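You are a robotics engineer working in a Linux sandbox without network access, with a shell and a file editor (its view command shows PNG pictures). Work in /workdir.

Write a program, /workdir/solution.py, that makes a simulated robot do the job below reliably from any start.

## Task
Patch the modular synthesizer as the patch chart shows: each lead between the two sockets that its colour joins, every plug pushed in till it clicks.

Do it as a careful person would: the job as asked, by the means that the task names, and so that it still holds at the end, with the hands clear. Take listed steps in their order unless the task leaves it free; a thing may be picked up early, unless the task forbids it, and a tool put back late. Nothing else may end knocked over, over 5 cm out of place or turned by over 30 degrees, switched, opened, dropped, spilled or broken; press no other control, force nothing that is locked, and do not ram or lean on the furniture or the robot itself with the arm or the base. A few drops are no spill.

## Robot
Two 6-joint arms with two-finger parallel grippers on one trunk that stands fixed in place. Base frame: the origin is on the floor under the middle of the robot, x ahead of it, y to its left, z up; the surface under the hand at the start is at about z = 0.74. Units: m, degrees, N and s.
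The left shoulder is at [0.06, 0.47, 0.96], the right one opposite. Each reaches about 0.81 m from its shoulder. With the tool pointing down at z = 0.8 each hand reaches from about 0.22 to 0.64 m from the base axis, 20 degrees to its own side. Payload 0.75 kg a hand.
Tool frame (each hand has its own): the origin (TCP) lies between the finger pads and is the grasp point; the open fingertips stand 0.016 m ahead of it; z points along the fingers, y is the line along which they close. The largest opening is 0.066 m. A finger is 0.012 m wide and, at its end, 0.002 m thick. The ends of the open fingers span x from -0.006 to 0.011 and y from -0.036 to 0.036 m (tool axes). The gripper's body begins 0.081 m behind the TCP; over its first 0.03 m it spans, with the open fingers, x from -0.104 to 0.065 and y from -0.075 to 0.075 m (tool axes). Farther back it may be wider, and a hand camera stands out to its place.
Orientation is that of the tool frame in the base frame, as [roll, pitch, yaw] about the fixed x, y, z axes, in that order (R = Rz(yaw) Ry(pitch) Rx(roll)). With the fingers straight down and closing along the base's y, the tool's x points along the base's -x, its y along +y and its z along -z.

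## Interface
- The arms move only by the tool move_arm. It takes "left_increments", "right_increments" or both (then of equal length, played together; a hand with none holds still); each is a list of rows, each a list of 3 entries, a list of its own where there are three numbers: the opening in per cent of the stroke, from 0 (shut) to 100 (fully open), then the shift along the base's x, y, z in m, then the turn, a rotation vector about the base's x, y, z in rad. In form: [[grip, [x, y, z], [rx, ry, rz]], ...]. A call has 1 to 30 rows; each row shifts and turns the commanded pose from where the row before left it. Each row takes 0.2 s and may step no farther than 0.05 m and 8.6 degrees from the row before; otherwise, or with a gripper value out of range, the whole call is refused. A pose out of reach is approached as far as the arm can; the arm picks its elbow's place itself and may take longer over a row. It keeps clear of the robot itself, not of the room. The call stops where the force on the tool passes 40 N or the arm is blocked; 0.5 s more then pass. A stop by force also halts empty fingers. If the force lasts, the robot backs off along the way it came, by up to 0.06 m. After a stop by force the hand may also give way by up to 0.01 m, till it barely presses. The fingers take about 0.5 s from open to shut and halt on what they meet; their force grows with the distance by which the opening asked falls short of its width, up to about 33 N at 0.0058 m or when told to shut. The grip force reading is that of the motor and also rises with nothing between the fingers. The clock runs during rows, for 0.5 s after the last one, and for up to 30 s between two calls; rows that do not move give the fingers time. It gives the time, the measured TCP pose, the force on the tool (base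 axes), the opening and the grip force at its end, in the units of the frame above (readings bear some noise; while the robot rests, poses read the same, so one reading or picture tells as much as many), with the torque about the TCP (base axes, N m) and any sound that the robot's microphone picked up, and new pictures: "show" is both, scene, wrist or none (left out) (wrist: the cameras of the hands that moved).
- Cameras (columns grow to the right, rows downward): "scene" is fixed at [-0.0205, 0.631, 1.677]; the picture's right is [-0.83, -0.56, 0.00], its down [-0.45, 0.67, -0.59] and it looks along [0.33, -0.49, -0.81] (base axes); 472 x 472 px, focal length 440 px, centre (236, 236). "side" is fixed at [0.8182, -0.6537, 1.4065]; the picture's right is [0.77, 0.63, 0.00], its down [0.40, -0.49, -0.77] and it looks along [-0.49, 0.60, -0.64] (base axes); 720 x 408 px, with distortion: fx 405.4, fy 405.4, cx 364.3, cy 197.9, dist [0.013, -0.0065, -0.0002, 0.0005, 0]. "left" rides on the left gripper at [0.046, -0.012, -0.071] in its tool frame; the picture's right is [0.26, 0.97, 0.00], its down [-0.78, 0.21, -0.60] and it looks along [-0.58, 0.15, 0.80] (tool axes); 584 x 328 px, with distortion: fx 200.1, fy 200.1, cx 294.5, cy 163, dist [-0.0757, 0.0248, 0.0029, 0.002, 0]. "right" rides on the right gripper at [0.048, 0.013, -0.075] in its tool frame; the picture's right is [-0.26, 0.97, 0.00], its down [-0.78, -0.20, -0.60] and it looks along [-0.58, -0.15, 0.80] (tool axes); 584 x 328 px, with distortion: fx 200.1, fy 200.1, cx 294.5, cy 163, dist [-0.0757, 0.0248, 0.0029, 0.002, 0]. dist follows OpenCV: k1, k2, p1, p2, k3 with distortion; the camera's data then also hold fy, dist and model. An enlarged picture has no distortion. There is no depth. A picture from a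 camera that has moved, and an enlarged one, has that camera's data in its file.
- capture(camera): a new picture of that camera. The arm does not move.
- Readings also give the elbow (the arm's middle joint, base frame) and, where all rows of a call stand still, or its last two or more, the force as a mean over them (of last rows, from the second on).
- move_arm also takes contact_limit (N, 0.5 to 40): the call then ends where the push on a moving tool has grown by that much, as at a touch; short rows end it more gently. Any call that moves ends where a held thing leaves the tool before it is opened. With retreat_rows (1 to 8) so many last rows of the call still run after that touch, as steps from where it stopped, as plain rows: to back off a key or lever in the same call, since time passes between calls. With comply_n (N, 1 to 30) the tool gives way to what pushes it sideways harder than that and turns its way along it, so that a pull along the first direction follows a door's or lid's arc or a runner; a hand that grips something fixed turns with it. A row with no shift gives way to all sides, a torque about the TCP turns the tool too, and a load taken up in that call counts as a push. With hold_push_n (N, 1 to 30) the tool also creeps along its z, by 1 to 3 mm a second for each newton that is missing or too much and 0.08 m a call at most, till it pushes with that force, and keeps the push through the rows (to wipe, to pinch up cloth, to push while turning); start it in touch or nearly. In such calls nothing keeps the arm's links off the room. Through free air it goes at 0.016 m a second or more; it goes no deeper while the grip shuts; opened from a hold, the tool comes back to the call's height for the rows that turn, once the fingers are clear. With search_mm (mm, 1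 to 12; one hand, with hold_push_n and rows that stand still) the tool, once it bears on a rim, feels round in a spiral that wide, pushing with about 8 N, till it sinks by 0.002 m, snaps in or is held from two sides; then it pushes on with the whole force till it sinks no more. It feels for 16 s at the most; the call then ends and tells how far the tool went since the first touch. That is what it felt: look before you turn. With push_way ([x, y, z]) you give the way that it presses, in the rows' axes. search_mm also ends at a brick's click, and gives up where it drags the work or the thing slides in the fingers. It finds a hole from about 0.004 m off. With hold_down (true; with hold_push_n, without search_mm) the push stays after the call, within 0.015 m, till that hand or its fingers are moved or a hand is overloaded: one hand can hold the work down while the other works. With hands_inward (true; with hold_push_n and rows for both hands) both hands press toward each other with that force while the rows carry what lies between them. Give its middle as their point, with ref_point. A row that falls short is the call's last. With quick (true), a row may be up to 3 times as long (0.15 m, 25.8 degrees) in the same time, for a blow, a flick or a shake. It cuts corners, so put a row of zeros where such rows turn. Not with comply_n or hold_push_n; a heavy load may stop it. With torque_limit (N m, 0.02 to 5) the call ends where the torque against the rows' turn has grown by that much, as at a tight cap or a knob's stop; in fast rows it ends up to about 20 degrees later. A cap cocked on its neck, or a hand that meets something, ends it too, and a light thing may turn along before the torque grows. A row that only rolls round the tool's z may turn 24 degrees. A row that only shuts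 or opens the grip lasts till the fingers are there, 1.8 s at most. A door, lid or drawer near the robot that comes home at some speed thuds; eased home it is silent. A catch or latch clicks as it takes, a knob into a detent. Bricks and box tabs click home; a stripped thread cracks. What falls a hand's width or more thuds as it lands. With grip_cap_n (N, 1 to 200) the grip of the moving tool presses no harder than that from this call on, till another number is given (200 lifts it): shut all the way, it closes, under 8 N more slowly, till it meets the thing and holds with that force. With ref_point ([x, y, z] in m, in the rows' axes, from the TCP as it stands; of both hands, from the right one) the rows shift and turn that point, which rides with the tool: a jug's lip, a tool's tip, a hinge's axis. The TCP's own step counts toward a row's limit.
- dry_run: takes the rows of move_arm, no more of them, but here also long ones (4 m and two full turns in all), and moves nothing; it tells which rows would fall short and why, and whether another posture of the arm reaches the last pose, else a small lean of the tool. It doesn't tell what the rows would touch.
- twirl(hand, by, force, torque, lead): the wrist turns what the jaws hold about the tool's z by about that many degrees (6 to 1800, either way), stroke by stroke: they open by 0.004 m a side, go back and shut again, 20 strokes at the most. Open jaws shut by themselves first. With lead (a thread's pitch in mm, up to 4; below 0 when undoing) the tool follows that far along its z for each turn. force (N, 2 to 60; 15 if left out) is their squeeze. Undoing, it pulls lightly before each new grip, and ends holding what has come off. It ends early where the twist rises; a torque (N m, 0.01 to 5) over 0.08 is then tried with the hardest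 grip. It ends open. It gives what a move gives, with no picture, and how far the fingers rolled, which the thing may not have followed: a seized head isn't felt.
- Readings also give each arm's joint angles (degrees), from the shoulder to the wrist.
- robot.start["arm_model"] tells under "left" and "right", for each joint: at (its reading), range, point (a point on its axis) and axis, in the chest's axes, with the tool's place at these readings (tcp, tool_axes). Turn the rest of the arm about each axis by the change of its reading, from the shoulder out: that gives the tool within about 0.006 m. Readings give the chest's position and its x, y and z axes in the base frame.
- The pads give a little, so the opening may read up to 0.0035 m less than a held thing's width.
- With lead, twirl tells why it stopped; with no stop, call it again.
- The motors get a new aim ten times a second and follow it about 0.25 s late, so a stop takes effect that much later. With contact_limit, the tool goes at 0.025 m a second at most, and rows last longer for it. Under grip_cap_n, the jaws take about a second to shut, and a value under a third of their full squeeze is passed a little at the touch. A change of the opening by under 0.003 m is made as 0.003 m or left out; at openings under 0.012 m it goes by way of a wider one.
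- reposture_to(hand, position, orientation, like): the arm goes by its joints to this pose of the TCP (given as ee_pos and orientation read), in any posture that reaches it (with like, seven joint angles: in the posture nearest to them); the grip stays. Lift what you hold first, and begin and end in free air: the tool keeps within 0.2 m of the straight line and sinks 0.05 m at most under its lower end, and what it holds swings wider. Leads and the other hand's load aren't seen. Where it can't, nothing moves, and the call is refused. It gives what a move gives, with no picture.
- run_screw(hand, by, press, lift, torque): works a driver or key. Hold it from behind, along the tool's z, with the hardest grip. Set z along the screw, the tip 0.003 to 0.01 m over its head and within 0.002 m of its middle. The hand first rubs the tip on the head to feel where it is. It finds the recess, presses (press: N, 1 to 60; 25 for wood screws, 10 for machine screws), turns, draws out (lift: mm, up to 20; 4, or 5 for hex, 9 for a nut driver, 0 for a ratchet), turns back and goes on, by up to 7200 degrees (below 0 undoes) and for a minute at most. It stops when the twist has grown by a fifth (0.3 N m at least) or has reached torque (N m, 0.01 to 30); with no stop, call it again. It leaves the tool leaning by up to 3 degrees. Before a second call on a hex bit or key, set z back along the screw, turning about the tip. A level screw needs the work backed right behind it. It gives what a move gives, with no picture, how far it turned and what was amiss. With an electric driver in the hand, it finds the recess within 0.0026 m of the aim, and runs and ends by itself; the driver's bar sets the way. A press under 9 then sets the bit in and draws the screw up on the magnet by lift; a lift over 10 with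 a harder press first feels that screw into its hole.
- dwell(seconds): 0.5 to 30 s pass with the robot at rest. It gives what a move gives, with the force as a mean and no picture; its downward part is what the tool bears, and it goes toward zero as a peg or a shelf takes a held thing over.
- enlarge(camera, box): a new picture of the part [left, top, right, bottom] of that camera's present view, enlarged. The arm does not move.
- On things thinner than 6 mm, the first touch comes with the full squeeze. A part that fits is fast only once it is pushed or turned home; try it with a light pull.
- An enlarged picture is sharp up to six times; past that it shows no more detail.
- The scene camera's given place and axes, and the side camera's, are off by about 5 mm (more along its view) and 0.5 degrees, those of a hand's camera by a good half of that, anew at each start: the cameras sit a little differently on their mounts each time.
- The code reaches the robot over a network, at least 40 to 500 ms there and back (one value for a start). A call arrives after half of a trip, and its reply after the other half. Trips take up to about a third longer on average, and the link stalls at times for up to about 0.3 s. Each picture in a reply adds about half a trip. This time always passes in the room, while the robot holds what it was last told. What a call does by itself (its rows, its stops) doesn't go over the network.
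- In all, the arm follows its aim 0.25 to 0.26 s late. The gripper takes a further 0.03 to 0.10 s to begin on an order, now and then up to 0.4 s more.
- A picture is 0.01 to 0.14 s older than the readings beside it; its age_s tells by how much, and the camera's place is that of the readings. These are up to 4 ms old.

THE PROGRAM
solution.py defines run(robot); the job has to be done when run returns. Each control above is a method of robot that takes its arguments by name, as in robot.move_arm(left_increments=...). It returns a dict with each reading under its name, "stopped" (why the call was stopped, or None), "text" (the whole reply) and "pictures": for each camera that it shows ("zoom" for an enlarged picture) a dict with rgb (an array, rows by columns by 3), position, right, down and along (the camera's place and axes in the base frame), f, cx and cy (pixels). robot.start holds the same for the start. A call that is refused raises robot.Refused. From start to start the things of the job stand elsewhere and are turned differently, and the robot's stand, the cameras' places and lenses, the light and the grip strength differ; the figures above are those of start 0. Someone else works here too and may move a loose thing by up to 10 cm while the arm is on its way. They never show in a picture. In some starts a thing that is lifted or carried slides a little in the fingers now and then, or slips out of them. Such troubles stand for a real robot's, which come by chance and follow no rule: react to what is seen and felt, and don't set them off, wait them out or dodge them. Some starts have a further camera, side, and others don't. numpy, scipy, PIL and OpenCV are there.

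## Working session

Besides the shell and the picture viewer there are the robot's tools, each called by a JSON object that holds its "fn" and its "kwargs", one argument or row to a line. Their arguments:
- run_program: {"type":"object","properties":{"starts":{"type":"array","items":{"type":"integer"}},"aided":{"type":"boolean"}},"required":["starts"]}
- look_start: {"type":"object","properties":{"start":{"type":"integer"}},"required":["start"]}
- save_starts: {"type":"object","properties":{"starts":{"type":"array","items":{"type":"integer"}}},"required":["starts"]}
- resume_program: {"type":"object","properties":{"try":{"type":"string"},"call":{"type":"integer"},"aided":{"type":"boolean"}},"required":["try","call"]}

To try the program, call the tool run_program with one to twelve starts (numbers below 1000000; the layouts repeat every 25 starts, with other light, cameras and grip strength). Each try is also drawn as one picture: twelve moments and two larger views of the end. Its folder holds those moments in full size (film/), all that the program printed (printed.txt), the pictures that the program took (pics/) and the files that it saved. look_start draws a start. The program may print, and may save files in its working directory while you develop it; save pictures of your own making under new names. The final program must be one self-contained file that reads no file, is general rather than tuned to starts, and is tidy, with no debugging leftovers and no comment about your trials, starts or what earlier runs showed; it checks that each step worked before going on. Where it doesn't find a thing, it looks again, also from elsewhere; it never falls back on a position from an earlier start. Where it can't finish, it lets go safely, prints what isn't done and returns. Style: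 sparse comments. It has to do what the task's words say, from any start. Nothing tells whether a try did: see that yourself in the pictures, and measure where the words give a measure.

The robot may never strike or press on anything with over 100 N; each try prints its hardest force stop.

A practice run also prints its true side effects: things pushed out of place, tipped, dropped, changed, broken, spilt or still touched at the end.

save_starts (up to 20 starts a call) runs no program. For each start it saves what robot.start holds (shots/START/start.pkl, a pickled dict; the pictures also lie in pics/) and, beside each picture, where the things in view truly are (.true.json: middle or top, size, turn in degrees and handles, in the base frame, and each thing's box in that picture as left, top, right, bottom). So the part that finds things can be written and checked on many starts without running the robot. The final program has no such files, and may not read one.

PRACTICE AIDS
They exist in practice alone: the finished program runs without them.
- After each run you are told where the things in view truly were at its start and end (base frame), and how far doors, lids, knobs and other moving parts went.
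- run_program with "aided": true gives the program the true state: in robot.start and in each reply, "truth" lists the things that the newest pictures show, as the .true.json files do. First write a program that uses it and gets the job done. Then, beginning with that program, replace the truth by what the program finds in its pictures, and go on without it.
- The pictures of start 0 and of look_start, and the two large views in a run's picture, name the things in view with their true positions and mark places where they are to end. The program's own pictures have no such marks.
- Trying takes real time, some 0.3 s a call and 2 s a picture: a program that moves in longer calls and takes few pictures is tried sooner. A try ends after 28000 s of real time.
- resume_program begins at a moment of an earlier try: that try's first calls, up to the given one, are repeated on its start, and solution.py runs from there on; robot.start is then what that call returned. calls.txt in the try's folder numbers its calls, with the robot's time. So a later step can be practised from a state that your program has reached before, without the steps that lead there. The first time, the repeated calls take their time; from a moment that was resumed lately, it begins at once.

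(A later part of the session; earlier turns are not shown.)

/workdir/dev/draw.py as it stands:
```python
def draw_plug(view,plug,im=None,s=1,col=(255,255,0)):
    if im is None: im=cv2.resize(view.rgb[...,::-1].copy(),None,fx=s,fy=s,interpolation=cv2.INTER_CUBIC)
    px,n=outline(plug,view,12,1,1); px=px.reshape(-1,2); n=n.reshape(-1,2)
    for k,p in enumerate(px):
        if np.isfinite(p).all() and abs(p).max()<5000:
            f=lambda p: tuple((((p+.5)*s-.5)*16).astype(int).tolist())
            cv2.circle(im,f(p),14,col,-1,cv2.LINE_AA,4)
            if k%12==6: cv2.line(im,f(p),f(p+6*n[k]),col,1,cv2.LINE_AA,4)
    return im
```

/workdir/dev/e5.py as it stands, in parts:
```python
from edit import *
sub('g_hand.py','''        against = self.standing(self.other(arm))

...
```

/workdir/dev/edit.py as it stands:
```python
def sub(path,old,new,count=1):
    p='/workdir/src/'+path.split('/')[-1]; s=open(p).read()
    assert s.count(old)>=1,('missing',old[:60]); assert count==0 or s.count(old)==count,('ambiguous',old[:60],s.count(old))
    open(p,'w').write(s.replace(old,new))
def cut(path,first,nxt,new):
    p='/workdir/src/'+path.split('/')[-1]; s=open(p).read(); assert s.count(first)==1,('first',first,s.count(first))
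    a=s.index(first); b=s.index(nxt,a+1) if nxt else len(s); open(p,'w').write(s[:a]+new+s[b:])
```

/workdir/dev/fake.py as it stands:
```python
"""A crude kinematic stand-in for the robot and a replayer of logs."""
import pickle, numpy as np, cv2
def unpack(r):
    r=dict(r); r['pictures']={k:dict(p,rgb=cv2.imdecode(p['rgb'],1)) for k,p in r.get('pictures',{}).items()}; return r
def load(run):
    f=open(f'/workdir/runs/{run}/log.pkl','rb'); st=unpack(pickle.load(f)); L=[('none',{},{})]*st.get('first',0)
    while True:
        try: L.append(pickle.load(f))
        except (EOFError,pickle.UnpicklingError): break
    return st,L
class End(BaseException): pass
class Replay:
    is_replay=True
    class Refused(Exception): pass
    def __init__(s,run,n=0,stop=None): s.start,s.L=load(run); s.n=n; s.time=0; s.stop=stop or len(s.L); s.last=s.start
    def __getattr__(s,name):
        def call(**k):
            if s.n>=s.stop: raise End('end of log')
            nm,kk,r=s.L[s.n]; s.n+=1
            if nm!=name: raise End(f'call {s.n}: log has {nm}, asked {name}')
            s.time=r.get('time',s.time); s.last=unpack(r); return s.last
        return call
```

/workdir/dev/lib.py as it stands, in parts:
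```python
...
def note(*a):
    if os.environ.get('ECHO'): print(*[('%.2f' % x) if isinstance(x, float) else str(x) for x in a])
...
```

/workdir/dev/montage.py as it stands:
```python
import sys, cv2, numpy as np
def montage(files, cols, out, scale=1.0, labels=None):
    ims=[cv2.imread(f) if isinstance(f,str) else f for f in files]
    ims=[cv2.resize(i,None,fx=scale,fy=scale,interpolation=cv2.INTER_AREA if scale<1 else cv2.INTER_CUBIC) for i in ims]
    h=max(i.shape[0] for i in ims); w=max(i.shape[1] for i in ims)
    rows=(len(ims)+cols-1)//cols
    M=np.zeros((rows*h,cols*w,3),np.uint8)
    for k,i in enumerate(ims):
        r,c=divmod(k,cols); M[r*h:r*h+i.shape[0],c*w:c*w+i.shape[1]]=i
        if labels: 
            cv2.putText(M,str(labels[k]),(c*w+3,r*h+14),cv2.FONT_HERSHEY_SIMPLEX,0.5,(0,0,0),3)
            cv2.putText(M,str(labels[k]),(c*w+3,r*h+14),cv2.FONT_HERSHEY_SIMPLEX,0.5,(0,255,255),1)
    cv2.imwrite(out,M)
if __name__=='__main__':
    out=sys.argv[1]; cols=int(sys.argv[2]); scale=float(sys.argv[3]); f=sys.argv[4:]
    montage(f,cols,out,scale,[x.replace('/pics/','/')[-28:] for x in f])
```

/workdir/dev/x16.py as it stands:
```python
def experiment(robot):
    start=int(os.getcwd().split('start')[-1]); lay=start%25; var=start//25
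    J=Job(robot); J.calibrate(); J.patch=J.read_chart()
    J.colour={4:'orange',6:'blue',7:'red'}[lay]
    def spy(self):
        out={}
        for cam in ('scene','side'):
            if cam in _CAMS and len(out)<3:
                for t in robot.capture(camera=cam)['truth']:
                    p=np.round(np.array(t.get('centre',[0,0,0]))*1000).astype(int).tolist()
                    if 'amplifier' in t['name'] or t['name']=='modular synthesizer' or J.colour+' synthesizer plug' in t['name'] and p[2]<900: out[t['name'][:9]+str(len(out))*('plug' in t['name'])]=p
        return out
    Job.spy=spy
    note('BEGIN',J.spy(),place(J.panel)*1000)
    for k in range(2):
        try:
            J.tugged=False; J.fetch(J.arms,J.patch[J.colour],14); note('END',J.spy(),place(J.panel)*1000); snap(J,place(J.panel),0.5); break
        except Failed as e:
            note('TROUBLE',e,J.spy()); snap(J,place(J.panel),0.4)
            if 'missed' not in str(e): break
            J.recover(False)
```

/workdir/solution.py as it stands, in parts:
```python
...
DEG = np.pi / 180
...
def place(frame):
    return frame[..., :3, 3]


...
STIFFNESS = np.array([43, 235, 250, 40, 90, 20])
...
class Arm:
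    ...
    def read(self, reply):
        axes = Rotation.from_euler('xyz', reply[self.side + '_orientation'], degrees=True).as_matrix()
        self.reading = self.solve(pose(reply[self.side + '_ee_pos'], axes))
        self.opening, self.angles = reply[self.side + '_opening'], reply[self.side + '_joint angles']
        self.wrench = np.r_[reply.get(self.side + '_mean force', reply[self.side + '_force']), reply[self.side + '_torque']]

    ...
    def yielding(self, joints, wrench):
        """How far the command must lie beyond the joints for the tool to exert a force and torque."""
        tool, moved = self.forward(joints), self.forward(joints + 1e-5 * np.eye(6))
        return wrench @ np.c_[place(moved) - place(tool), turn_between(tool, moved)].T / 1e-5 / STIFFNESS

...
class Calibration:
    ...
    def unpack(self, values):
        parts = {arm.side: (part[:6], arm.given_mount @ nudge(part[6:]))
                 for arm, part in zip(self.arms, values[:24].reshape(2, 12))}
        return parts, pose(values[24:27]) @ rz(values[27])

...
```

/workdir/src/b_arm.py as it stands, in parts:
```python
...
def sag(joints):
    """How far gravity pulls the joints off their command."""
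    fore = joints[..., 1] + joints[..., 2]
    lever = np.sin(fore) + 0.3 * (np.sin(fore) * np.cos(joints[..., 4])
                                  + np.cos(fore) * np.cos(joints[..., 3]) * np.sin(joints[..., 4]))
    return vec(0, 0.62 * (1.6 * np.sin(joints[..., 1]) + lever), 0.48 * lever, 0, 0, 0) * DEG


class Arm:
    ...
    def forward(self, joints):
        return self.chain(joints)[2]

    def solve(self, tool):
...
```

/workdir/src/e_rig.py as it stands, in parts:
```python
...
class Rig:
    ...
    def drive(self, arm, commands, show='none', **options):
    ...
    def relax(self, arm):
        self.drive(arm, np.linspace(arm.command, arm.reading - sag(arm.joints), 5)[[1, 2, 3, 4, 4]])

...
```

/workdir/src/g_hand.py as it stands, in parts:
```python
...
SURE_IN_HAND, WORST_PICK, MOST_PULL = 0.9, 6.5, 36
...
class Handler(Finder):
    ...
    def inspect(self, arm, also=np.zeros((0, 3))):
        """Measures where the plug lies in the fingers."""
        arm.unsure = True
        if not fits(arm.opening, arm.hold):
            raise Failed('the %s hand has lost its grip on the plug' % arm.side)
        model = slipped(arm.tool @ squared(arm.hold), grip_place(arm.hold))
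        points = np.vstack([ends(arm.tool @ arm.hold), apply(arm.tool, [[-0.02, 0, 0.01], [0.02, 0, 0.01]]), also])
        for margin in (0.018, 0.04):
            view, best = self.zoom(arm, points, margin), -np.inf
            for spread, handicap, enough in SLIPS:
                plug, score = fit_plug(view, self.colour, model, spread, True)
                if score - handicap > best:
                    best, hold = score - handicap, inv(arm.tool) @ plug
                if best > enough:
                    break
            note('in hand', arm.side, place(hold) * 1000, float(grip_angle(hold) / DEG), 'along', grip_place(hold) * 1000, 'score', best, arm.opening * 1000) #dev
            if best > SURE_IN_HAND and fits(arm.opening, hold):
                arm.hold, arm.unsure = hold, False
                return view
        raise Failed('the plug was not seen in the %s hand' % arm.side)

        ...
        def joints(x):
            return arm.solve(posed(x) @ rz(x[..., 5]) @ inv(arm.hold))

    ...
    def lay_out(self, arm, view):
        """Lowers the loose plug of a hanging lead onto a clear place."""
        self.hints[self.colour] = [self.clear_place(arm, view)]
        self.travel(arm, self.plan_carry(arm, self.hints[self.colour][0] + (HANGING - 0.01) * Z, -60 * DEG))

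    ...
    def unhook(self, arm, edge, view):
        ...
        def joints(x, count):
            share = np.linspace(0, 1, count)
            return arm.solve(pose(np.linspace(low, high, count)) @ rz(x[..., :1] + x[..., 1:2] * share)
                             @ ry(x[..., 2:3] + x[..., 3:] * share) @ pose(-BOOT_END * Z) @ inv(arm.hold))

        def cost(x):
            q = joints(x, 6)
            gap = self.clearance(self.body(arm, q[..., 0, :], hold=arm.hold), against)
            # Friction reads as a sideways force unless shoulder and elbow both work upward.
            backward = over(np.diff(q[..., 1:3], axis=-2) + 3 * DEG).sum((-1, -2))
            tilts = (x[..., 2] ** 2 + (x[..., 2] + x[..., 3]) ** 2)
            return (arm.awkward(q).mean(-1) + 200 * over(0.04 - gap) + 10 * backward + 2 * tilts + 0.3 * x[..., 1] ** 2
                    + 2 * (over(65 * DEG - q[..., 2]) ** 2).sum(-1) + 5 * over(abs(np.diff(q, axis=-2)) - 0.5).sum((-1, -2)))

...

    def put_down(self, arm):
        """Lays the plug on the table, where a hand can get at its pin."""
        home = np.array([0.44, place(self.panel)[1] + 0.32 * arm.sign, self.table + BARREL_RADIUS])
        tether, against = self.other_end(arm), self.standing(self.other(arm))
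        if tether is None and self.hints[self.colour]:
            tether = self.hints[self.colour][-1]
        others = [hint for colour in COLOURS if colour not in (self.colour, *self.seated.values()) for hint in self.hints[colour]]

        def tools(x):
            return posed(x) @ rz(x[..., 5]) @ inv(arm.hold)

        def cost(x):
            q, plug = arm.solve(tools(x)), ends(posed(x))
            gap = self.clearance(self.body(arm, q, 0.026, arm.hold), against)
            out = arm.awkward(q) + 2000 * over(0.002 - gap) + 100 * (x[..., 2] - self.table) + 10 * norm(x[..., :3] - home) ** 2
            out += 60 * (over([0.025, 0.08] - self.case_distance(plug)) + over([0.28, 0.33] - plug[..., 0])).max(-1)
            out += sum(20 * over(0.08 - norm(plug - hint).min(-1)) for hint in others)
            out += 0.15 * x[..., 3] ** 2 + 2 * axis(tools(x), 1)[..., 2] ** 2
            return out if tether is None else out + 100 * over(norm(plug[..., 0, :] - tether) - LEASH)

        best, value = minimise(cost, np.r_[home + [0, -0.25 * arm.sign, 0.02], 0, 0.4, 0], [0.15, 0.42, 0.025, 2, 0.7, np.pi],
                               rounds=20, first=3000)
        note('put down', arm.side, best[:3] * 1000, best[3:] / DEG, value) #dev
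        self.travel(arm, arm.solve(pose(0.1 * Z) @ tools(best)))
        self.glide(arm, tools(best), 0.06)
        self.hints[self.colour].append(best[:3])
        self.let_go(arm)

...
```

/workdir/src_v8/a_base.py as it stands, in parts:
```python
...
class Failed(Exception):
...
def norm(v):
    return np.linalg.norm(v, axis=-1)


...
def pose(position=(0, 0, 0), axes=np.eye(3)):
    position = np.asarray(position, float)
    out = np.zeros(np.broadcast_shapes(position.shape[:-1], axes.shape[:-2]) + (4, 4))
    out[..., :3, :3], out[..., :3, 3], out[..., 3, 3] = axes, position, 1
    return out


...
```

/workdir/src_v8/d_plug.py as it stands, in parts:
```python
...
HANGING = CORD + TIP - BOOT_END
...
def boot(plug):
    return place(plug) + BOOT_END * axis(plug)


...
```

```bash
cd /workdir/dev; grep -n "^def tug" -A16 ../runs/022_start31/solution.py; cat > k5.py <<'E'
from lib import *
for run,lo,hi in (('030_start6',50,62),('030_start31',52,59),('022_start31',56,80),('024_start57',70,85)):
    st,L=load(run); print('==',run); arm=Arm(unpack(st),'right') if 'arm_model' in st else arm
    for i,(n,k,r) in enumerate(L,1+st.get('first',0)):
        if lo<=i<=hi and n=='move_arm':
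            arm.read(r); tau=arm.yielding(arm.reading,arm.wrench)*STIFFNESS
            print(i,place(arm.tool)*1000,arm.wrench,'tau',tau,'q',(arm.reading/DEG).round(1),(r['stopped'] or '')[30:55])
E
OMP_NUM_THREADS=1 python3 k5.py | sed 's/  */ /g'
```

```text
1954:def tug(J,arm,tool,way,force,sway=2):
1955-    joints = arm.solve(tool)
1956-    friction = 0.8 * PLAY * np.sign(arm.solve(pose(0.004*way) @ tool) - joints) * [0, 1, 1, 0, 0, 0]
1957-    turn, radius = np.arange(8) * np.pi / 4, sway * np.array([0.4, 0.8, 1, 1, 0.8, 0.5, 0.2, 0])
1958-    commands = joints - arm.offset - sag(joints) + friction + arm.yielding(joints, np.c_[force*way+vec(radius * np.cos(turn), radius * np.sin(turn), 0), np.zeros((8,3))])
1959-    commands += np.outer(over(1 - np.arange(1, 9) / 5), arm.command - commands[-1])
1960-    return J.drive(arm, commands)
1961-
1962-def experiment(robot):
1963-    start=int(os.getcwd().split('start')[-1]); lay=start%25; var=start//25
1964-    J=Job(robot); J.calibrate(); J.patch=J.read_chart()
1965-    J.colour={6:'blue',7:'red'}[lay]
1966-    plugs,view=J.find(J.arms,14)
1967-    arm=J.right
1968-    plugs.sort(key=lambda p:place(p)@axis(J.panel,1))
1969-    plug=plugs[0]
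1970-    J.park(J.other(arm))
== 030_start6Traceback (most recent call last):
  File "/workdir/dev/k5.py", line 3, in <module>
    st,L=load(run); print('==',run); arm=Arm(unpack(st),'right') if 'arm_model' in st else arm
                                             ~~~~~~^^^^
  File "/workdir/dev/fake.py", line 4, in unpack
    r=dict(r); r['pictures']={k:dict(p,rgb=cv2.imdecode(p['rgb'],1)) for k,p in r.get('pictures',{}).items()}; return r
                                           ~~~~~~~~~~~~^^^^^^^^^^^^
cv2.error: OpenCV(4.12.0) /io/opencv/modules/imgcodecs/src/loadsave.cpp:1268: error: (-215:Assertion failed) buf.checkVector(1, CV_8U) > 0 in function 'imdecode_'
```

```bash
cd /workdir/dev; sed -i "s/Arm(unpack(st),/Arm(st,/" k5.py; OMP_NUM_THREADS=1 python3 k5.py | sed 's/  */ /g'
```

```text
== 030_start6
50 [417.8 -99.9 998.2] [ 1.6 1. -14.7 -0.08 -0.12 0.18] tau [-0.05 7.12 3.97 -1.75 -2.43 -0.11] q [ 26.1 36.7 100.1 114. 73.4 -139.7] 
51 [ 418.7 -99.7 1003.8] [ -1.3 0.7 -15. -0.16 -0.02 0.01] tau [ 0.74 7.29 4.81 -2.14 -2.26 -0.03] q [ 26.1 36. 100. 114. 72.9 -138.5] 
52 [ 420.5 -99.1 1012.6] [ 0.6 0.2 -14.6 -0.19 -0.11 0.17] tau [ 0.02 7.13 4.41 -1.99 -2.32 -0.11] q [ 26.2 35. 99.7 114.3 72.2 -137.8] 
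53 [ 420.9 -98. 1019.2] [ 0.3 0.7 -16.6 0.03 -0.07 0.08] tau [ 0.22 8.07 5.07 -2.11 -2.44 -0.06] q [ 26.4 34.2 99.4 114.2 71.6 -136.4] 
54 [ 421. -96.4 1025.6] [ 2.4 0.8 -18.3 -0.14 -0.14 0.23] tau [-0.38 9.07 5.35 -2.29 -2.97 -0.13] q [ 26.7 33.4 99.2 114.5 71. -135.7] 
55 [ 422.4 -95.2 1031. ] [ 1.2 0.1 -19.2 -0.12 0. -0.01] tau [-0.42 9.59 6.11 -2.36 -3.07 -0.01] q [ 26.8 32.9 98.8 114.6 70.3 -134.5] 
56 [ 423.4 -94.4 1032.4] [ 2.9 0.6 -22.5 -0.14 -0.07 0.13] tau [-0.74 11.32 6.88 -2.7 -3.68 -0.07] q [ 26.9 32.6 98.7 114.5 69.6 -133.7] 
57 [ 424.4 -93. 1035.9] [ 5. 1.5 -25.1 -0.15 -0.08 0.25] tau [-1.09 12.84 7.41 -2.89 -4.23 -0.08] q [ 27.1 32.3 98.3 114.5 69. -132.8] 
58 [ 426. -91.8 1036.3] [ 8.3 2.9 -28.1 -0.18 -0.14 0.26] tau [-1.82 14.63 7.79 -2.91 -5.11 -0.14] q [ 27.2 32.2 98.1 114.7 68.3 -131.8] 
59 [ 428.4 -90.2 1037.6] [ 6.2 4.4 -31.7 -0.23 0. 0. ] tau [-0.73 16.59 9.47 -3.54 -5.51 -0.02] q [ 27.3 32.2 97.4 114.3 67.5 -130.4] 
60 [ 430.5 -87.5 1040.8] [ 9.5 5.2 -33.5 -0.16 -0.15 0.25] tau [-1.46 17.75 9.49 -3.56 -5.95 -0.15] q [ 27.6 32.2 96.7 114.5 66.8 -129.7] 
61 [ 432.6 -86.3 1038.7] [-0.8 0.2 -4.6 0.02 0.09 0.02] tau [ 0.4 2.36 1.77 -0.67 -0.51 0.09] q [ 27.7 32.2 96.3 114. 65.6 -129. ] the arm was blocked; the
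== 030_start31
52 [ 422.6 -96.9 1029.9] [ 1.4 -0.9 -18.5 -0.13 -0.1 0.25] tau [-0.6 9.11 5.84 -2.46 -2.8 -0.09] q [ 26.5 32.6 98.9 113.8 69.9 -134.2] 
53 [ 424.5 -95.7 1033.8] [ 0.9 1.1 -21.5 -0.06 -0.04 0.02] tau [ 0.08 10.7 6.86 -2.75 -3.23 -0.04] q [ 26.6 32.2 98.5 113.8 69.1 -132.9] 
54 [ 425.3 -94.5 1035.6] [ 4.3 0.8 -24.7 -0.16 -0.14 0.24] tau [-1.08 12.5 7.41 -2.96 -4.07 -0.14] q [ 26.8 32. 98.3 114. 68.6 -132.6] 
55 [ 427.3 -92.1 1036.9] [ 6.3 3.5 -28.2 -0.09 -0.02 -0.01] tau [-1.1 14.65 8.21 -2.98 -4.93 -0.03] q [ 27.1 32. 97.7 113.8 67.7 -131.1] 
56 [ 428.9 -91.1 1037.4] [ 7.5 3.3 -31.2 -0.04 -0.06 0.14] tau [-1.48 16.24 9.07 -3.29 -5.36 -0.06] q [ 27.2 31.9 97.4 113.8 67. -130.2] 
57 [ 431. -89.5 1038.4] [ 11.8 5.8 -35.3 -0.1 -0.05 0.16] tau [-2.18 18.84 9.73 -3.39 -6.52 -0.05] q [ 27.4 31.8 97. 113.8 66.2 -128.9] 
58 [ 430.4 -88.7 1034. ] [ 0.1 -0.2 -3. 0.04 0.03 -0.03] tau [-0.14 1.52 1.04 -0.32 -0.43 0.03] q [ 27.5 31.9 97. 113. 65.4 -129. ] 
== 022_start31
58 [ 420.1 -71.7 1056.7] [ 1.2 5.3 -25.1 0.24 0.27 0.02] tau [ 1.45 13.05 5.76 4.98 -1.7 0.02] q [ 68. 56.1 37.1 -72. 103.4 84.6] 
61 [ 422. -72.3 1063.6] [ 3.9 13.7 -23.6 0.28 0.37 -0.11] tau [ 3.3 13.26 4.85 4.82 -3.13 0.03] q [ 67.9 56. 36.3 -73. 103.5 84.1] 
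63 [ 420.9 -72.2 1068.5] [ 3.2 9.8 -26.2 0.33 0.31 0. ] tau [ 2.26 14.13 5.73 5.27 -2.52 0.08] q [ 68. 55.9 35.6 -73.3 103.9 83. ] 
65 [ 421.8 -72.6 1071.6] [ 2.5 8.4 -24.2 0.29 0.35 0.01] tau [ 2.06 13.04 5.41 4.95 -2.11 0.02] q [ 67.9 56. 34.9 -73.4 104.1 82.3] 
67 [ 422.9 -74.6 1076.9] [ 0.8 3.6 -24.8 0.3 0.32 -0.07] tau [ 0.92 12.75 5.85 5.05 -0.99 0.06] q [ 67.7 55.9 34. -73.7 104.5 81.6] 
69 [ 423.5 -75.1 1087.3] [ -1.2 -1.3 -24.6 0.31 0.25 0.03] tau [ 0.03 11.98 6.04 4.94 0.1 0.08] q [ 67.6 55.9 32.1 -74. 104.9 80.1] 
71 [ 422.6 -74.9 1094.8] [ -1.2 -2.3 -24.9 0.26 0.36 0. ] tau [-0.36 12.07 6.21 5.03 0.45 -0.01] q [ 67.7 55.9 30.6 -74.3 105.3 78.4] 
73 [ 422.7 -75.7 1106.5] [ -1. -4.3 -24.2 0.34 0.31 0.06] tau [-1.11 11.32 5.95 4.79 0.85 0.06] q [ 67.7 55.8 28.6 -75.1 105.8 76.8] 
75 [ 422.2 -77.9 1127.9] [ -2.9 -5.3 -21. 0.27 0.22 0.04] tau [-0.74 9.33 5.06 4.01 1.55 0.07] q [ 67.7 55.7 24.8 -76.4 106.5 73.9] 
77 [ 421. -83.3 1162.9] [ 2.8 5.5 -11.5 0.16 0.4 0. ] tau [ 0.9 6.95 2.97 2.78 -0.5 -0.11] q [ 67.6 57.3 14.9 -78.9 108.1 67. ] 
79 [ 419. -89.1 1183.5] [-1.4 -1.8 -8.9 0.18 0.14 0.19] tau [0.08 3.75 1.62 1.59 1.01 0.01] q [ 67.6 63.1 0.8 -84.2 110. 53. ] 
== 024_start57Traceback (most recent call last):
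  File "/workdir/dev/k5.py", line 3, in <module>
    st,L=load(run); print('==',run); arm=Arm(st,'right') if 'arm_model' in st else arm
                                         ~~~^^^^^^^^^^^^
  File "<string>", line 239, in __init__
KeyError: 'right'
```

```bash
cd /workdir/dev; cat > k6.py <<'E'
from lib import *
for run,lo,hi in (('030_start6',44,60),('030_start31',52,57),('030_start7',54,64),('022_start31',49,78),('029_start7',44,76)):
    st,L=load(run); print('==',run); arm=Arm(st,'right'); cmd=arm.forward(arm.command)
    for i,(n,k,r) in enumerate(L,1):
        for g,s,t in k.get('right_increments',[]):
            cmd=pose(place(cmd)+s,Rotation.from_rotvec(t).as_matrix()@cmd[:3,:3])
        if lo<=i<=hi and n=='move_arm' and (run[:3]!='029' or i%3==0):
            arm.read(r); tau=arm.yielding(arm.reading,arm.wrench)*STIFFNESS; err=arm.solve(cmd)-arm.reading+sag(arm.reading)
            up=arm.yielding(arm.reading,np.r_[0,0,1,0,0,0])*STIFFNESS
            print(i,round(place(arm.tool)[2]*1000),arm.wrench[:3],'err',(err/DEG).round(1),'T by joint',(err*STIFFNESS/np.where(abs(up)>0.05,up,np.nan)).round(0)[1:5],'lag',round(norm(place(cmd-arm.tool))*1000))
E
OMP_NUM_THREADS=1 python3 k6.py | sed 's/  */ /g'
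```

```text
== 030_start6
44 950 [ 5.8 2.8 -14.1] err [-0.2 -2.2 -0.3 1.5 1.1 0.3] T by joint [19. 5. 10. 11.] lag 37
45 961 [ 5.9 2.1 -13. ] err [-0.2 -1.9 -0.4 1.2 1.1 0.4] T by joint [16. 7. 8. 11.] lag 35
46 967 [ 3.9 2.5 -14.5] err [-0.1 -2.3 -0.5 1.5 0.7 0.4] T by joint [20. 8. 9. 6.] lag 38
47 978 [ 4. 1.1 -12.7] err [ 0. -1.9 -0.6 1.5 0.7 0.5] T by joint [16. 10. 9. 7.] lag 36
48 983 [ 4.2 1.6 -14. ] err [ 0.1 -2.3 -0.8 1.6 0.8 0.3] T by joint [19. 11. 10. 8.] lag 40
49 989 [ 1.4 0.1 -13.9] err [ 0.1 -2.4 -0.9 1.8 0.9 0.1] T by joint [21. 14. 11. 9.] lag 43
50 998 [ 1.6 1. -14.7] err [-0. -2.3 -1.1 1.6 0.9 0.6] T by joint [19. 17. 9. 9.] lag 43
51 1004 [ -1.3 0.7 -15. ] err [ 0.1 -2.5 -1.3 1.9 0.9 0.3] T by joint [21. 18. 11. 9.] lag 46
52 1013 [ 0.6 0.2 -14.6] err [ 0.1 -2.4 -1.3 1.8 1. 0.6] T by joint [20. 18. 10. 11.] lag 46
53 1019 [ 0.3 0.7 -16.6] err [ 0.1 -2.6 -1.3 2.1 1. 0.2] T by joint [22. 18. 12. 11.] lag 49
54 1026 [ 2.4 0.8 -18.3] err [-0. -2.7 -1.6 2. 1.1 0.4] T by joint [23. 21. 11. 11.] lag 51
55 1031 [ 1.2 0.1 -19.2] err [-0.1 -3. -1.6 2.1 1.2 0.2] T by joint [25. 22. 12. 13.] lag 55
56 1032 [ 2.9 0.6 -22.5] err [-0. -3.5 -1.9 2.3 1.2 0.5] T by joint [29. 26. 13. 13.] lag 63
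57 1036 [ 5. 1.5 -25.1] err [-0.1 -4. -2.1 2.5 1.2 0.5] T by joint [33. 27. 13. 13.] lag 68
58 1036 [ 8.3 2.9 -28.1] err [-0.1 -4.7 -2.4 2.5 1.2 0.6] T by joint [39. 31. 14. 13.] lag 77
59 1038 [ 6.2 4.4 -31.7] err [-0. -5.4 -2.3 3. 1.3 0.1] T by joint [44. 30. 16. 15.] lag 84
60 1041 [ 9.5 5.2 -33.5] err [-0.2 -6.1 -2.3 2.9 1.3 0.4] T by joint [49. 29. 15. 15.] lag 90
== 030_start31
52 1030 [ 1.4 -0.9 -18.5] err [-0. -2.9 -1.8 2.1 1.2 0.6] T by joint [24. 25. 11. 13.] lag 55
53 1034 [ 0.9 1.1 -21.5] err [-0. -3.3 -1.9 2.3 1.4 0.4] T by joint [27. 24. 12. 16.] lag 60
54 1036 [ 4.3 0.8 -24.7] err [-0. -3.9 -2.2 2.2 1.3 1. ] T by joint [32. 29. 12. 14.] lag 68
55 1037 [ 6.3 3.5 -28.2] err [-0.1 -4.7 -2.1 2.6 1.5 0.6] T by joint [38. 27. 14. 17.] lag 75
56 1037 [ 7.5 3.3 -31.2] err [-0.1 -5.3 -2.5 2.7 1.5 0.7] T by joint [43. 32. 14. 17.] lag 84
57 1038 [ 11.8 5.8 -35.3] err [-0.1 -6. -2.6 2.8 1.7 0.4] T by joint [49. 34. 15. 19.] lag 92
== 030_start7
54 1032 [ 1.3 -0.7 -17.3] err [ 0.2 -2.4 -1.7 1.5 1.2 0.7] T by joint [20. 22. 9. 12.] lag 49
55 1042 [ 0.7 0.2 -16.7] err [ 0.2 -2.3 -1.6 1.6 1.1 0.5] T by joint [19. 21. 9. 12.] lag 48
56 1047 [ 0.9 0.4 -17.3] err [ 0.1 -2.5 -1.8 1.6 1. 0.6] T by joint [21. 23. 9. 10.] lag 52
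57 1057 [ 1.2 0.1 -17.6] err [ 0.2 -2.4 -1.6 1.8 1.3 0.3] T by joint [19. 21. 10. 14.] lag 51
58 1062 [ 1.8 0.4 -17.8] err [ 0.1 -2.6 -1.9 1.8 1.4 0.7] T by joint [21. 24. 10. 15.] lag 55
59 1064 [ 0.7 -0.9 -21. ] err [ 0.2 -3.1 -2.1 2.2 1.3 0.3] T by joint [25. 26. 12. 14.] lag 62
60 1064 [ 4.2 0.6 -25.1] err [ 0. -3.8 -2.5 2.2 1.4 0.8] T by joint [30. 31. 12. 15.] lag 71
61 1068 [ 7. 0.6 -26.6] err [ 0. -4.4 -2.2 2.3 1.4 0.5] T by joint [35. 27. 12. 15.] lag 76
62 1069 [ 9. 0.8 -30. ] err [-0. -5. -2.5 2.2 1.7 0.5] T by joint [39. 30. 12. 19.] lag 84
63 1070 [ 9.6 2.3 -32.5] err [-0.1 -5.5 -2.6 2.6 2. 0.3] T by joint [43. 31. 14. 22.] lag 92
64 1072 [ 11.1 0.9 -34.9] err [ 0. -6. -3. 3.1 1.8 0.3] T by joint [47. 35. 16. 20.] lag 100
== 022_start31
49 1057 [ -5.1 -9.8 -22. ] err [-0.3 -2.4 -0.6 -4.3 -0.1 -0.2] T by joint [20. 10. 16. nan] lag 53
52 1054 [ 3.5 10.3 -15.8] err [-0.2 -4. 0.7 -3.2 -0.1 0.5] T by joint [ 33. -12. 12. nan] lag 58
55 1055 [ 6.4 19.1 -17.5] err [-0.3 -4.5 0.1 -4. 0.1 0.3] T by joint [36. -1. 15. nan] lag 68
58 1057 [ 1.2 5.3 -25.1] err [-0.4 -5. -0.2 -4.5 -0.1 0.3] T by joint [41. 3. 17. nan] lag 75
61 1064 [ 3.9 13.7 -23.6] err [-0.3 -5.5 0. -4.6 -0.1 0.3] T by joint [45. -0. 17. nan] lag 79
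63 1068 [ 3.2 9.8 -26.2] err [-0.4 -5.5 -0.5 -4.7 -0.2 0.3] T by joint [45. 8. 18. nan] lag 82
65 1072 [ 2.5 8.4 -24.2] err [-0.3 -4.6 -0.6 -4.8 -0.1 0. ] T by joint [37. 11. 18. nan] lag 74
67 1077 [ 0.8 3.6 -24.8] err [-0.1 -4.5 -0.3 -4.7 -0.4 0.2] T by joint [37. 6. 18. nan] lag 72
69 1087 [ -1.2 -1.3 -24.6] err [ 0. -4.4 0.5 -4.6 -0.5 0.7] T by joint [36. -9. 17. nan] lag 67
71 1095 [ -1.2 -2.3 -24.9] err [-0.1 -4.3 -0.2 -4.8 -0.4 0.3] T by joint [35. 3. 18. nan] lag 70
73 1106 [ -1. -4.3 -24.2] err [-0.1 -4. 0. -4.4 -0.5 0.4] T by joint [33. -1. 17. nan] lag 66
75 1128 [ -2.9 -5.3 -21. ] err [-0.1 -3.4 0.7 -3.9 -0.5 0.6] T by joint [ 28. -12. 15. nan] lag 56
77 1163 [ 2.8 5.5 -11.5] err [ 0. -3.3 3.2 -3.1 -1. 1.8] T by joint [ 27. -59. 12. nan] lag 42
== 029_start7
45 954 [ 4.6 1.1 -21. ] err [-0.1 -3.7 -1.2 2.1 0.9 0.1] T by joint [30. 21. 9. 11.] lag 61
48 959 [ 9.5 0.6 -23.8] err [-0.1 -4.7 -1.1 2.3 0.8 0.1] T by joint [37. 19. 10. 10.] lag 70
51 968 [ 15.6 0.5 -24.5] err [-0.2 -5.1 -1.7 1.7 1. 0.7] T by joint [40. 27. 8. 14.] lag 77
54 980 [ 15.6 1.8 -26.2] err [-0.2 -5.4 -1.6 1.9 0.9 0.5] T by joint [42. 25. 8. 12.] lag 80
57 992 [ 15.1 -0.3 -25.6] err [-0.2 -5.4 -1.8 2.2 0.9 0.6] T by joint [41. 27. 9. 14.] lag 83
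60 1009 [ 17.4 1.7 -22.6] err [-0.2 -5. -2. 1.9 0.6 0.8] T by joint [37. 29. 7. 10.] lag 80
63 1029 [ 13.7 0.5 -20. ] err [-0.2 -4.5 -1.8 1.9 0.5 0.6] T by joint [33. 25. 7. 11.] lag 76
66 1045 [ 10.3 0.6 -19.2] err [-0.2 -4. -2.1 2.2 0.5 0.8] T by joint [29. 30. 8. 13.] lag 75
69 1061 [ 11. 1.3 -17.5] err [-0.2 -3.7 -2.3 2.4 0.3 0.8] T by joint [27. 31. 9. 9.] lag 74
72 1067 [ 0.9 -0.7 -23.8] err [-0.3 -3.7 -2.9 3.8 0.4 0.8] T by joint [27. 40. 14. nan] lag 83
75 1078 [ 0.3 -0.6 -25.6] err [-0.4 -3.9 -2.9 4.1 0.4 0.6] T by joint [28. 40. 15. nan] lag 87
```

```bash
cd /workdir/dev; cat > e6.py <<'E'
from edit import *
cut('g_hand.py','''        arm.unsure = True
        for command in path[1:]''','    def put_down(','''        steps, arm.unsure = list(np.diff(path - sag(path), axis=0)), True
        while steps and norm(arm.wrench[:3]) < MOST_PULL and arm.joints[2] > 20 * DEG:
            if boot(arm.tool @ arm.hold)[2] > self.table + HANGING and norm(arm.wrench[:3]) < 15:
                self.lay_out(arm, view)
                return self.put_down(arm)
            # Under load the elbow lifts alone, since the shoulder's friction would set off a stop by force.
            step = steps.pop(0) if norm(arm.wrench[:3]) < 20 else np.array([0, 0, -1.2 * DEG, 0, 0, 0])
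            self.drive(arm, arm.command + np.outer([0.5, 1], step))
            note('PULL', place(arm.tool) * 1000, arm.wrench[:3], arm.opening * 1000, len(steps), ((arm.command - arm.reading + sag(arm.joints)) / DEG).round(1)) #dev
        self.relax(arm)
        raise Failed('the lead is caught under the synthesizer')

''')
sub('g_hand.py','''            # Friction reads as a sideways force unless shoulder and elbow both work upward.
''','')
E
python3 e6.py; cd ..; python3 dev/build.py dev/x16.py
```

```text
2084 lines
```

{"fn": "run_program", "kwargs": {
  "starts": [6,7,31,82],
  "aided": true
}}

```text
start 6: the program ran to its end; ended at 205 s after 91 calls; force stops 0; side effects: none; picture: runs/031_start6/film.png
truly, at the start (base frame, m): red synthesizer lead middle [0.3, -0.117, 0.743]; red synthesizer plug middle [0.445, -0.148, 0.747], turned 69.0 degrees; red synthesizer plug middle [0.429, -0.189, 0.747], turned 69.0 degrees; yellow synthesizer lead middle [0.401, 0.402, 0.743]; yellow synthesizer plug middle [0.529, 0.477, 0.747], turned 112.0 degrees; yellow synthesizer plug middle [0.546, 0.436, 0.747], turned 112.0 degrees; blue synthesizer lead middle [0.481, -0.075, 0.743]; blue synthesizer plug middle [0.621, -0.124, 0.747], turned 63.0 degrees; blue synthesizer plug middle [0.601, -0.163, 0.747], turned 63.0 degrees; green synthesizer lead middle [0.406, 0.649, 0.743]; green synthesizer plug middle [0.552, 0.621, 0.747], turned 70.0 degrees; green synthesizer plug middle [0.537, 0.579, 0.747], turned 70.0 degrees; orange synthesizer lead middle [0.3, 0.361, 0.744]; orange synthesizer plug middle [0.449, 0.368, 0.748], turned 86.0 degrees; orange synthesizer plug middle [0.444, 0.324, 0.747], turned 84.0 degrees;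 modular synthesizer middle [0.482, 0.107, 0.771], turned -84.0 degrees
truly, at the end (base frame, m): red synthesizer lead middle [0.3, -0.117, 0.743]; red synthesizer plug middle [0.445, -0.148, 0.748], turned 69.0 degrees; red synthesizer plug middle [0.429, -0.189, 0.748], turned 69.0 degrees; yellow synthesizer lead middle [0.401, 0.402, 0.743]; yellow synthesizer plug middle [0.529, 0.477, 0.747], turned 112.0 degrees; yellow synthesizer plug middle [0.546, 0.436, 0.747], turned 112.0 degrees; blue synthesizer lead middle [0.398, -0.176, 0.748]; blue synthesizer plug middle [0.449, -0.243, 0.748], turned -30.0 degrees; blue synthesizer plug middle [0.489, -0.261, 0.748], turned 92.0 degrees; green synthesizer lead middle [0.406, 0.649, 0.743]; green synthesizer plug middle [0.552, 0.621, 0.747], turned 70.0 degrees; green synthesizer plug middle [0.537, 0.579, 0.747], turned 70.0 degrees; orange synthesizer lead middle [0.3, 0.361, 0.744]; orange synthesizer plug middle [0.449, 0.368, 0.748], turned 86.0 degrees; orange synthesizer plug middle [0.444, 0.324, 0.747], turned 84.0 degrees; modular synthesizer middle [0.506, 0.1, 0.771], turned -77.0 degrees
truly, parts that move: modular keys knob turns from -135 (shut) to 135 (open) degrees: -0 at the start, -0 to -0 on the way, 0 at the end; modular oscillator knob turns from -135 (shut) to 135 (open) degrees: -0 at the start, -0 to -0 on the way, -0 at the end; modular envelope knob turns from -135 (shut) to 135 (open) degrees: -0 at the start, -0 to -0 on the way, 0 at the end; modular amplifier knob turns from -135 (shut) to 135 (open) degrees: -0 at the start, -0 to -0 on the way, 0 at the end

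start 7: the program ran to its end; ended at 180 s after 92 calls; force stops 0; side effects: none; picture: runs/031_start7/film.png
truly, at the start (base frame, m): red synthesizer lead middle [0.56, -0.203, 0.743]; red synthesizer plug middle [0.7, -0.25, 0.747], turned 63.0 degrees; red synthesizer plug middle [0.68, -0.29, 0.747], turned 63.0 degrees; yellow synthesizer lead middle [0.54, 0.215, 0.745]; yellow synthesizer plug middle [0.657, 0.302, 0.747], turned 114.0 degrees; yellow synthesizer plug middle [0.675, 0.261, 0.747], turned 114.0 degrees; blue synthesizer lead middle [0.319, -0.336, 0.742]; blue synthesizer plug middle [0.455, -0.395, 0.747], turned 59.0 degrees; blue synthesizer plug middle [0.432, -0.432, 0.747], turned 59.0 degrees; green synthesizer lead middle [0.372, 0.435, 0.743]; green synthesizer plug middle [0.521, 0.438, 0.747], turned 83.0 degrees; green synthesizer plug middle [0.515, 0.394, 0.747], turned 83.0 degrees; orange synthesizer lead middle [0.345, 0.312, 0.743]; orange synthesizer plug middle [0.474, 0.239, 0.747], turned 52.0 degrees; orange synthesizer plug middle [0.447, 0.204, 0.747], turned 52.0 degrees; modular synthesizer middle [0.498, -0.048, 0.771], turned -105.0 degrees
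truly, at the end (base frame, m): red synthesizer lead middle [0.468, -0.312, 0.746]; red synthesizer plug middle [0.515, -0.367, 0.748], turned -43.0 degrees; red synthesizer plug middle [0.568, -0.393, 0.749], turned 85.0 degrees; yellow synthesizer lead middle [0.54, 0.215, 0.745]; yellow synthesizer plug middle [0.657, 0.302, 0.747], turned 114.0 degrees; yellow synthesizer plug middle [0.675, 0.261, 0.747], turned 114.0 degrees; blue synthesizer lead middle [0.319, -0.336, 0.742]; blue synthesizer plug middle [0.455, -0.395, 0.748], turned 59.0 degrees; blue synthesizer plug middle [0.432, -0.432, 0.747], turned 59.0 degrees; green synthesizer lead middle [0.372, 0.435, 0.743]; green synthesizer plug middle [0.521, 0.438, 0.747], turned 83.0 degrees; green synthesizer plug middle [0.515, 0.394, 0.747], turned 83.0 degrees; orange synthesizer lead middle [0.345, 0.312, 0.743]; orange synthesizer plug middle [0.474, 0.239, 0.747], turned 52.0 degrees; orange synthesizer plug middle [0.447, 0.204, 0.747], turned 52.0 degrees; modular envelope knob middle [0.551, -0.125, 0.807], turned to -0.0 degrees (shut -135.0, open 135.0)
truly, parts that move: modular amplifier knob turns from -135 (shut) to 135 (open) degrees: -0 at the start, -0 to -0 on the way, -0 at the end; modular oscillator knob turns from -135 (shut) to 135 (open) degrees: -0 at the start, -0 to -0 on the way, -0 at the end; modular envelope knob turns from -135 (shut) to 135 (open) degrees: -0 at the start, -0 to -0 on the way, -0 at the end; modular keys knob turns from -135 (shut) to 135 (open) degrees: -0 at the start, -0 to -0 on the way, -0 at the end; modular filter knob turns from -135 (shut) to 135 (open) degrees: -0 at the start, -0 to -0 on the way, -0 at the end

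start 31: the program ran to its end; ended at 198 s after 88 calls; force stops 0; side effects: none; picture: runs/031_start31/film.png
truly, at the start (base frame, m): red synthesizer lead middle [0.3, -0.117, 0.743]; red synthesizer plug middle [0.445, -0.148, 0.747], turned 69.0 degrees; red synthesizer plug middle [0.429, -0.189, 0.747], turned 69.0 degrees; yellow synthesizer lead middle [0.401, 0.402, 0.743]; yellow synthesizer plug middle [0.529, 0.477, 0.747], turned 112.0 degrees; yellow synthesizer plug middle [0.546, 0.436, 0.747], turned 112.0 degrees; blue synthesizer lead middle [0.481, -0.075, 0.743]; blue synthesizer plug middle [0.621, -0.124, 0.747], turned 63.0 degrees; blue synthesizer plug middle [0.601, -0.163, 0.747], turned 63.0 degrees; green synthesizer lead middle [0.406, 0.649, 0.743]; green synthesizer plug middle [0.552, 0.621, 0.747], turned 70.0 degrees; green synthesizer plug middle [0.537, 0.579, 0.747], turned 70.0 degrees; orange synthesizer lead middle [0.3, 0.361, 0.744]; orange synthesizer plug middle [0.449, 0.368, 0.748], turned 86.0 degrees; orange synthesizer plug middle [0.444, 0.324, 0.747], turned 84.0 degrees; modular synthesizer middle [0.482, 0.107, 0.771], turned -84.0 degrees
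truly, at the end (base frame, m): red synthesizer lead middle [0.3, -0.117, 0.743]; red synthesizer plug middle [0.445, -0.148, 0.747], turned 70.0 degrees; red synthesizer plug middle [0.429, -0.191, 0.748], turned 67.0 degrees; yellow synthesizer lead middle [0.401, 0.402, 0.743]; yellow synthesizer plug middle [0.529, 0.477, 0.747], turned 112.0 degrees; yellow synthesizer plug middle [0.546, 0.436, 0.747], turned 112.0 degrees; blue synthesizer lead middle [0.39, -0.212, 0.746]; blue synthesizer plug middle [0.452, -0.301, 0.748], turned -12.0 degrees; blue synthesizer plug middle [0.496, -0.229, 0.748], turned 116.0 degrees; green synthesizer lead middle [0.406, 0.649, 0.743]; green synthesizer plug middle [0.552, 0.621, 0.747], turned 70.0 degrees; green synthesizer plug middle [0.537, 0.579, 0.747], turned 70.0 degrees; orange synthesizer lead middle [0.3, 0.361, 0.744]; orange synthesizer plug middle [0.449, 0.368, 0.748], turned 86.0 degrees; orange synthesizer plug middle [0.444, 0.324, 0.747], turned 84.0 degrees; modular envelope knob middle [0.576, 0.049, 0.807], turned to 0.0 degrees (shut -135.0, open 135.0)
truly, parts that move: modular keys knob turns from -135 (shut) to 135 (open) degrees: -0 at the start, -0 to -0 on the way, 0 at the end; modular oscillator knob turns from -135 (shut) to 135 (open) degrees: -0 at the start, -0 to -0 on the way, -0 at the end; modular envelope knob turns from -135 (shut) to 135 (open) degrees: -0 at the start, -0 to -0 on the way, 0 at the end; modular amplifier knob turns from -135 (shut) to 135 (open) degrees: -0 at the start, -0 to -0 on the way, 0 at the end

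start 82: the program ran to its end; ended at 185 s after 92 calls; force stops 0; side effects: none; picture: runs/031_start82/film.png
truly, at the start (base frame, m): red synthesizer lead middle [0.559, -0.203, 0.743]; red synthesizer plug middle [0.7, -0.25, 0.747], turned 63.0 degrees; red synthesizer plug middle [0.68, -0.29, 0.747], turned 63.0 degrees; yellow synthesizer lead middle [0.54, 0.215, 0.745]; yellow synthesizer plug middle [0.658, 0.302, 0.747], turned 114.0 degrees; yellow synthesizer plug middle [0.676, 0.261, 0.747], turned 114.0 degrees; blue synthesizer lead middle [0.318, -0.336, 0.742]; blue synthesizer plug middle [0.455, -0.395, 0.747], turned 59.0 degrees; blue synthesizer plug middle [0.432, -0.432, 0.747], turned 59.0 degrees; green synthesizer lead middle [0.373, 0.435, 0.743]; green synthesizer plug middle [0.521, 0.438, 0.747], turned 83.0 degrees; green synthesizer plug middle [0.515, 0.394, 0.747], turned 83.0 degrees; orange synthesizer lead middle [0.345, 0.312, 0.743]; orange synthesizer plug middle [0.474, 0.239, 0.747], turned 52.0 degrees; orange synthesizer plug middle [0.447, 0.204, 0.747], turned 52.0 degrees; modular synthesizer middle [0.498, -0.049, 0.771], turned -105.0 degrees
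truly, at the end (base frame, m): red synthesizer lead middle [0.467, -0.292, 0.747]; red synthesizer plug middle [0.508, -0.349, 0.748], turned -48.0 degrees; red synthesizer plug middle [0.558, -0.377, 0.749], turned 83.0 degrees; yellow synthesizer lead middle [0.54, 0.215, 0.745]; yellow synthesizer plug middle [0.658, 0.302, 0.747], turned 114.0 degrees; yellow synthesizer plug middle [0.676, 0.261, 0.747], turned 114.0 degrees; blue synthesizer lead middle [0.318, -0.337, 0.742]; blue synthesizer plug middle [0.455, -0.394, 0.747], turned 60.0 degrees; blue synthesizer plug middle [0.432, -0.432, 0.747], turned 59.0 degrees; green synthesizer lead middle [0.373, 0.435, 0.743]; green synthesizer plug middle [0.521, 0.438, 0.747], turned 83.0 degrees; green synthesizer plug middle [0.515, 0.394, 0.747], turned 83.0 degrees; orange synthesizer lead middle [0.345, 0.312, 0.743]; orange synthesizer plug middle [0.474, 0.239, 0.747], turned 52.0 degrees; orange synthesizer plug middle [0.447, 0.204, 0.747], turned 52.0 degrees; modular envelope knob middle [0.549, -0.126, 0.807], turned to -0.0 degrees (shut -135.0, open 135.0)
truly, parts that move: modular amplifier knob turns from -135 (shut) to 135 (open) degrees: -0 at the start, -0 to -0 on the way, -0 at the end; modular keys knob turns from -135 (shut) to 135 (open) degrees: -0 at the start, -0 to -0 on the way, -0 at the end; modular oscillator knob turns from -135 (shut) to 135 (open) degrees: -0 at the start, -0 to -0 on the way, -0 at the end; modular envelope knob turns from -135 (shut) to 135 (open) degrees: -0 at the start, -0 to -0 on the way, -0 at the end
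```

```bash
cd /workdir; ls; wc -l src/*.py; ls runs 2>/dev/null | tail -8; cat dev/build.py; cat dev/g.sh
```

```text
dev
pics
runs
shots
solution.py
src
src_v1
src_v2
src_v3
src_v4
src_v5
src_v6
src_v7
src_v8
start0
view
   199 src/a_base.py
   128 src/b_arm.py
   227 src/c_panel.py
   204 src/d_plug.py
   324 src/e_rig.py
   115 src/f_find.py
   345 src/g_hand.py
   430 src/h_job.py
  1972 total
030_start6
030_start7
030_start81
030_start82
031_start31
031_start6
031_start7
031_start82
import sys,glob
parts=sorted(glob.glob('/workdir/src/[a-z]_*.py'))
s=''.join(open(f).read() for f in parts)
if len(sys.argv)>1:
    s=s.replace('def run(robot):','def real_run(robot):')+open('/workdir/dev/harness.py').read()+'\n'+open(sys.argv[1]).read()
else:
    s='\n'.join(l for l in s.split('\n') if not l.rstrip().endswith('#dev'))
open('/workdir/solution.py','w').write(s); compile(s,'solution.py','exec'); print(len(s.split('\n')),'lines')
#!/bin/bash
# g.sh RUN from to pattern : only the notes that match
awk -v a=${2:-0} -v b=${3:-99999} '{n=substr($1,2)+0; if (n>=a && n<=b) print}' /workdir/runs/$1/notes.txt | grep -E "$4" | sed 's/  */ /g; s/\[ /[/g' | cut -c1-${W:-170}
```

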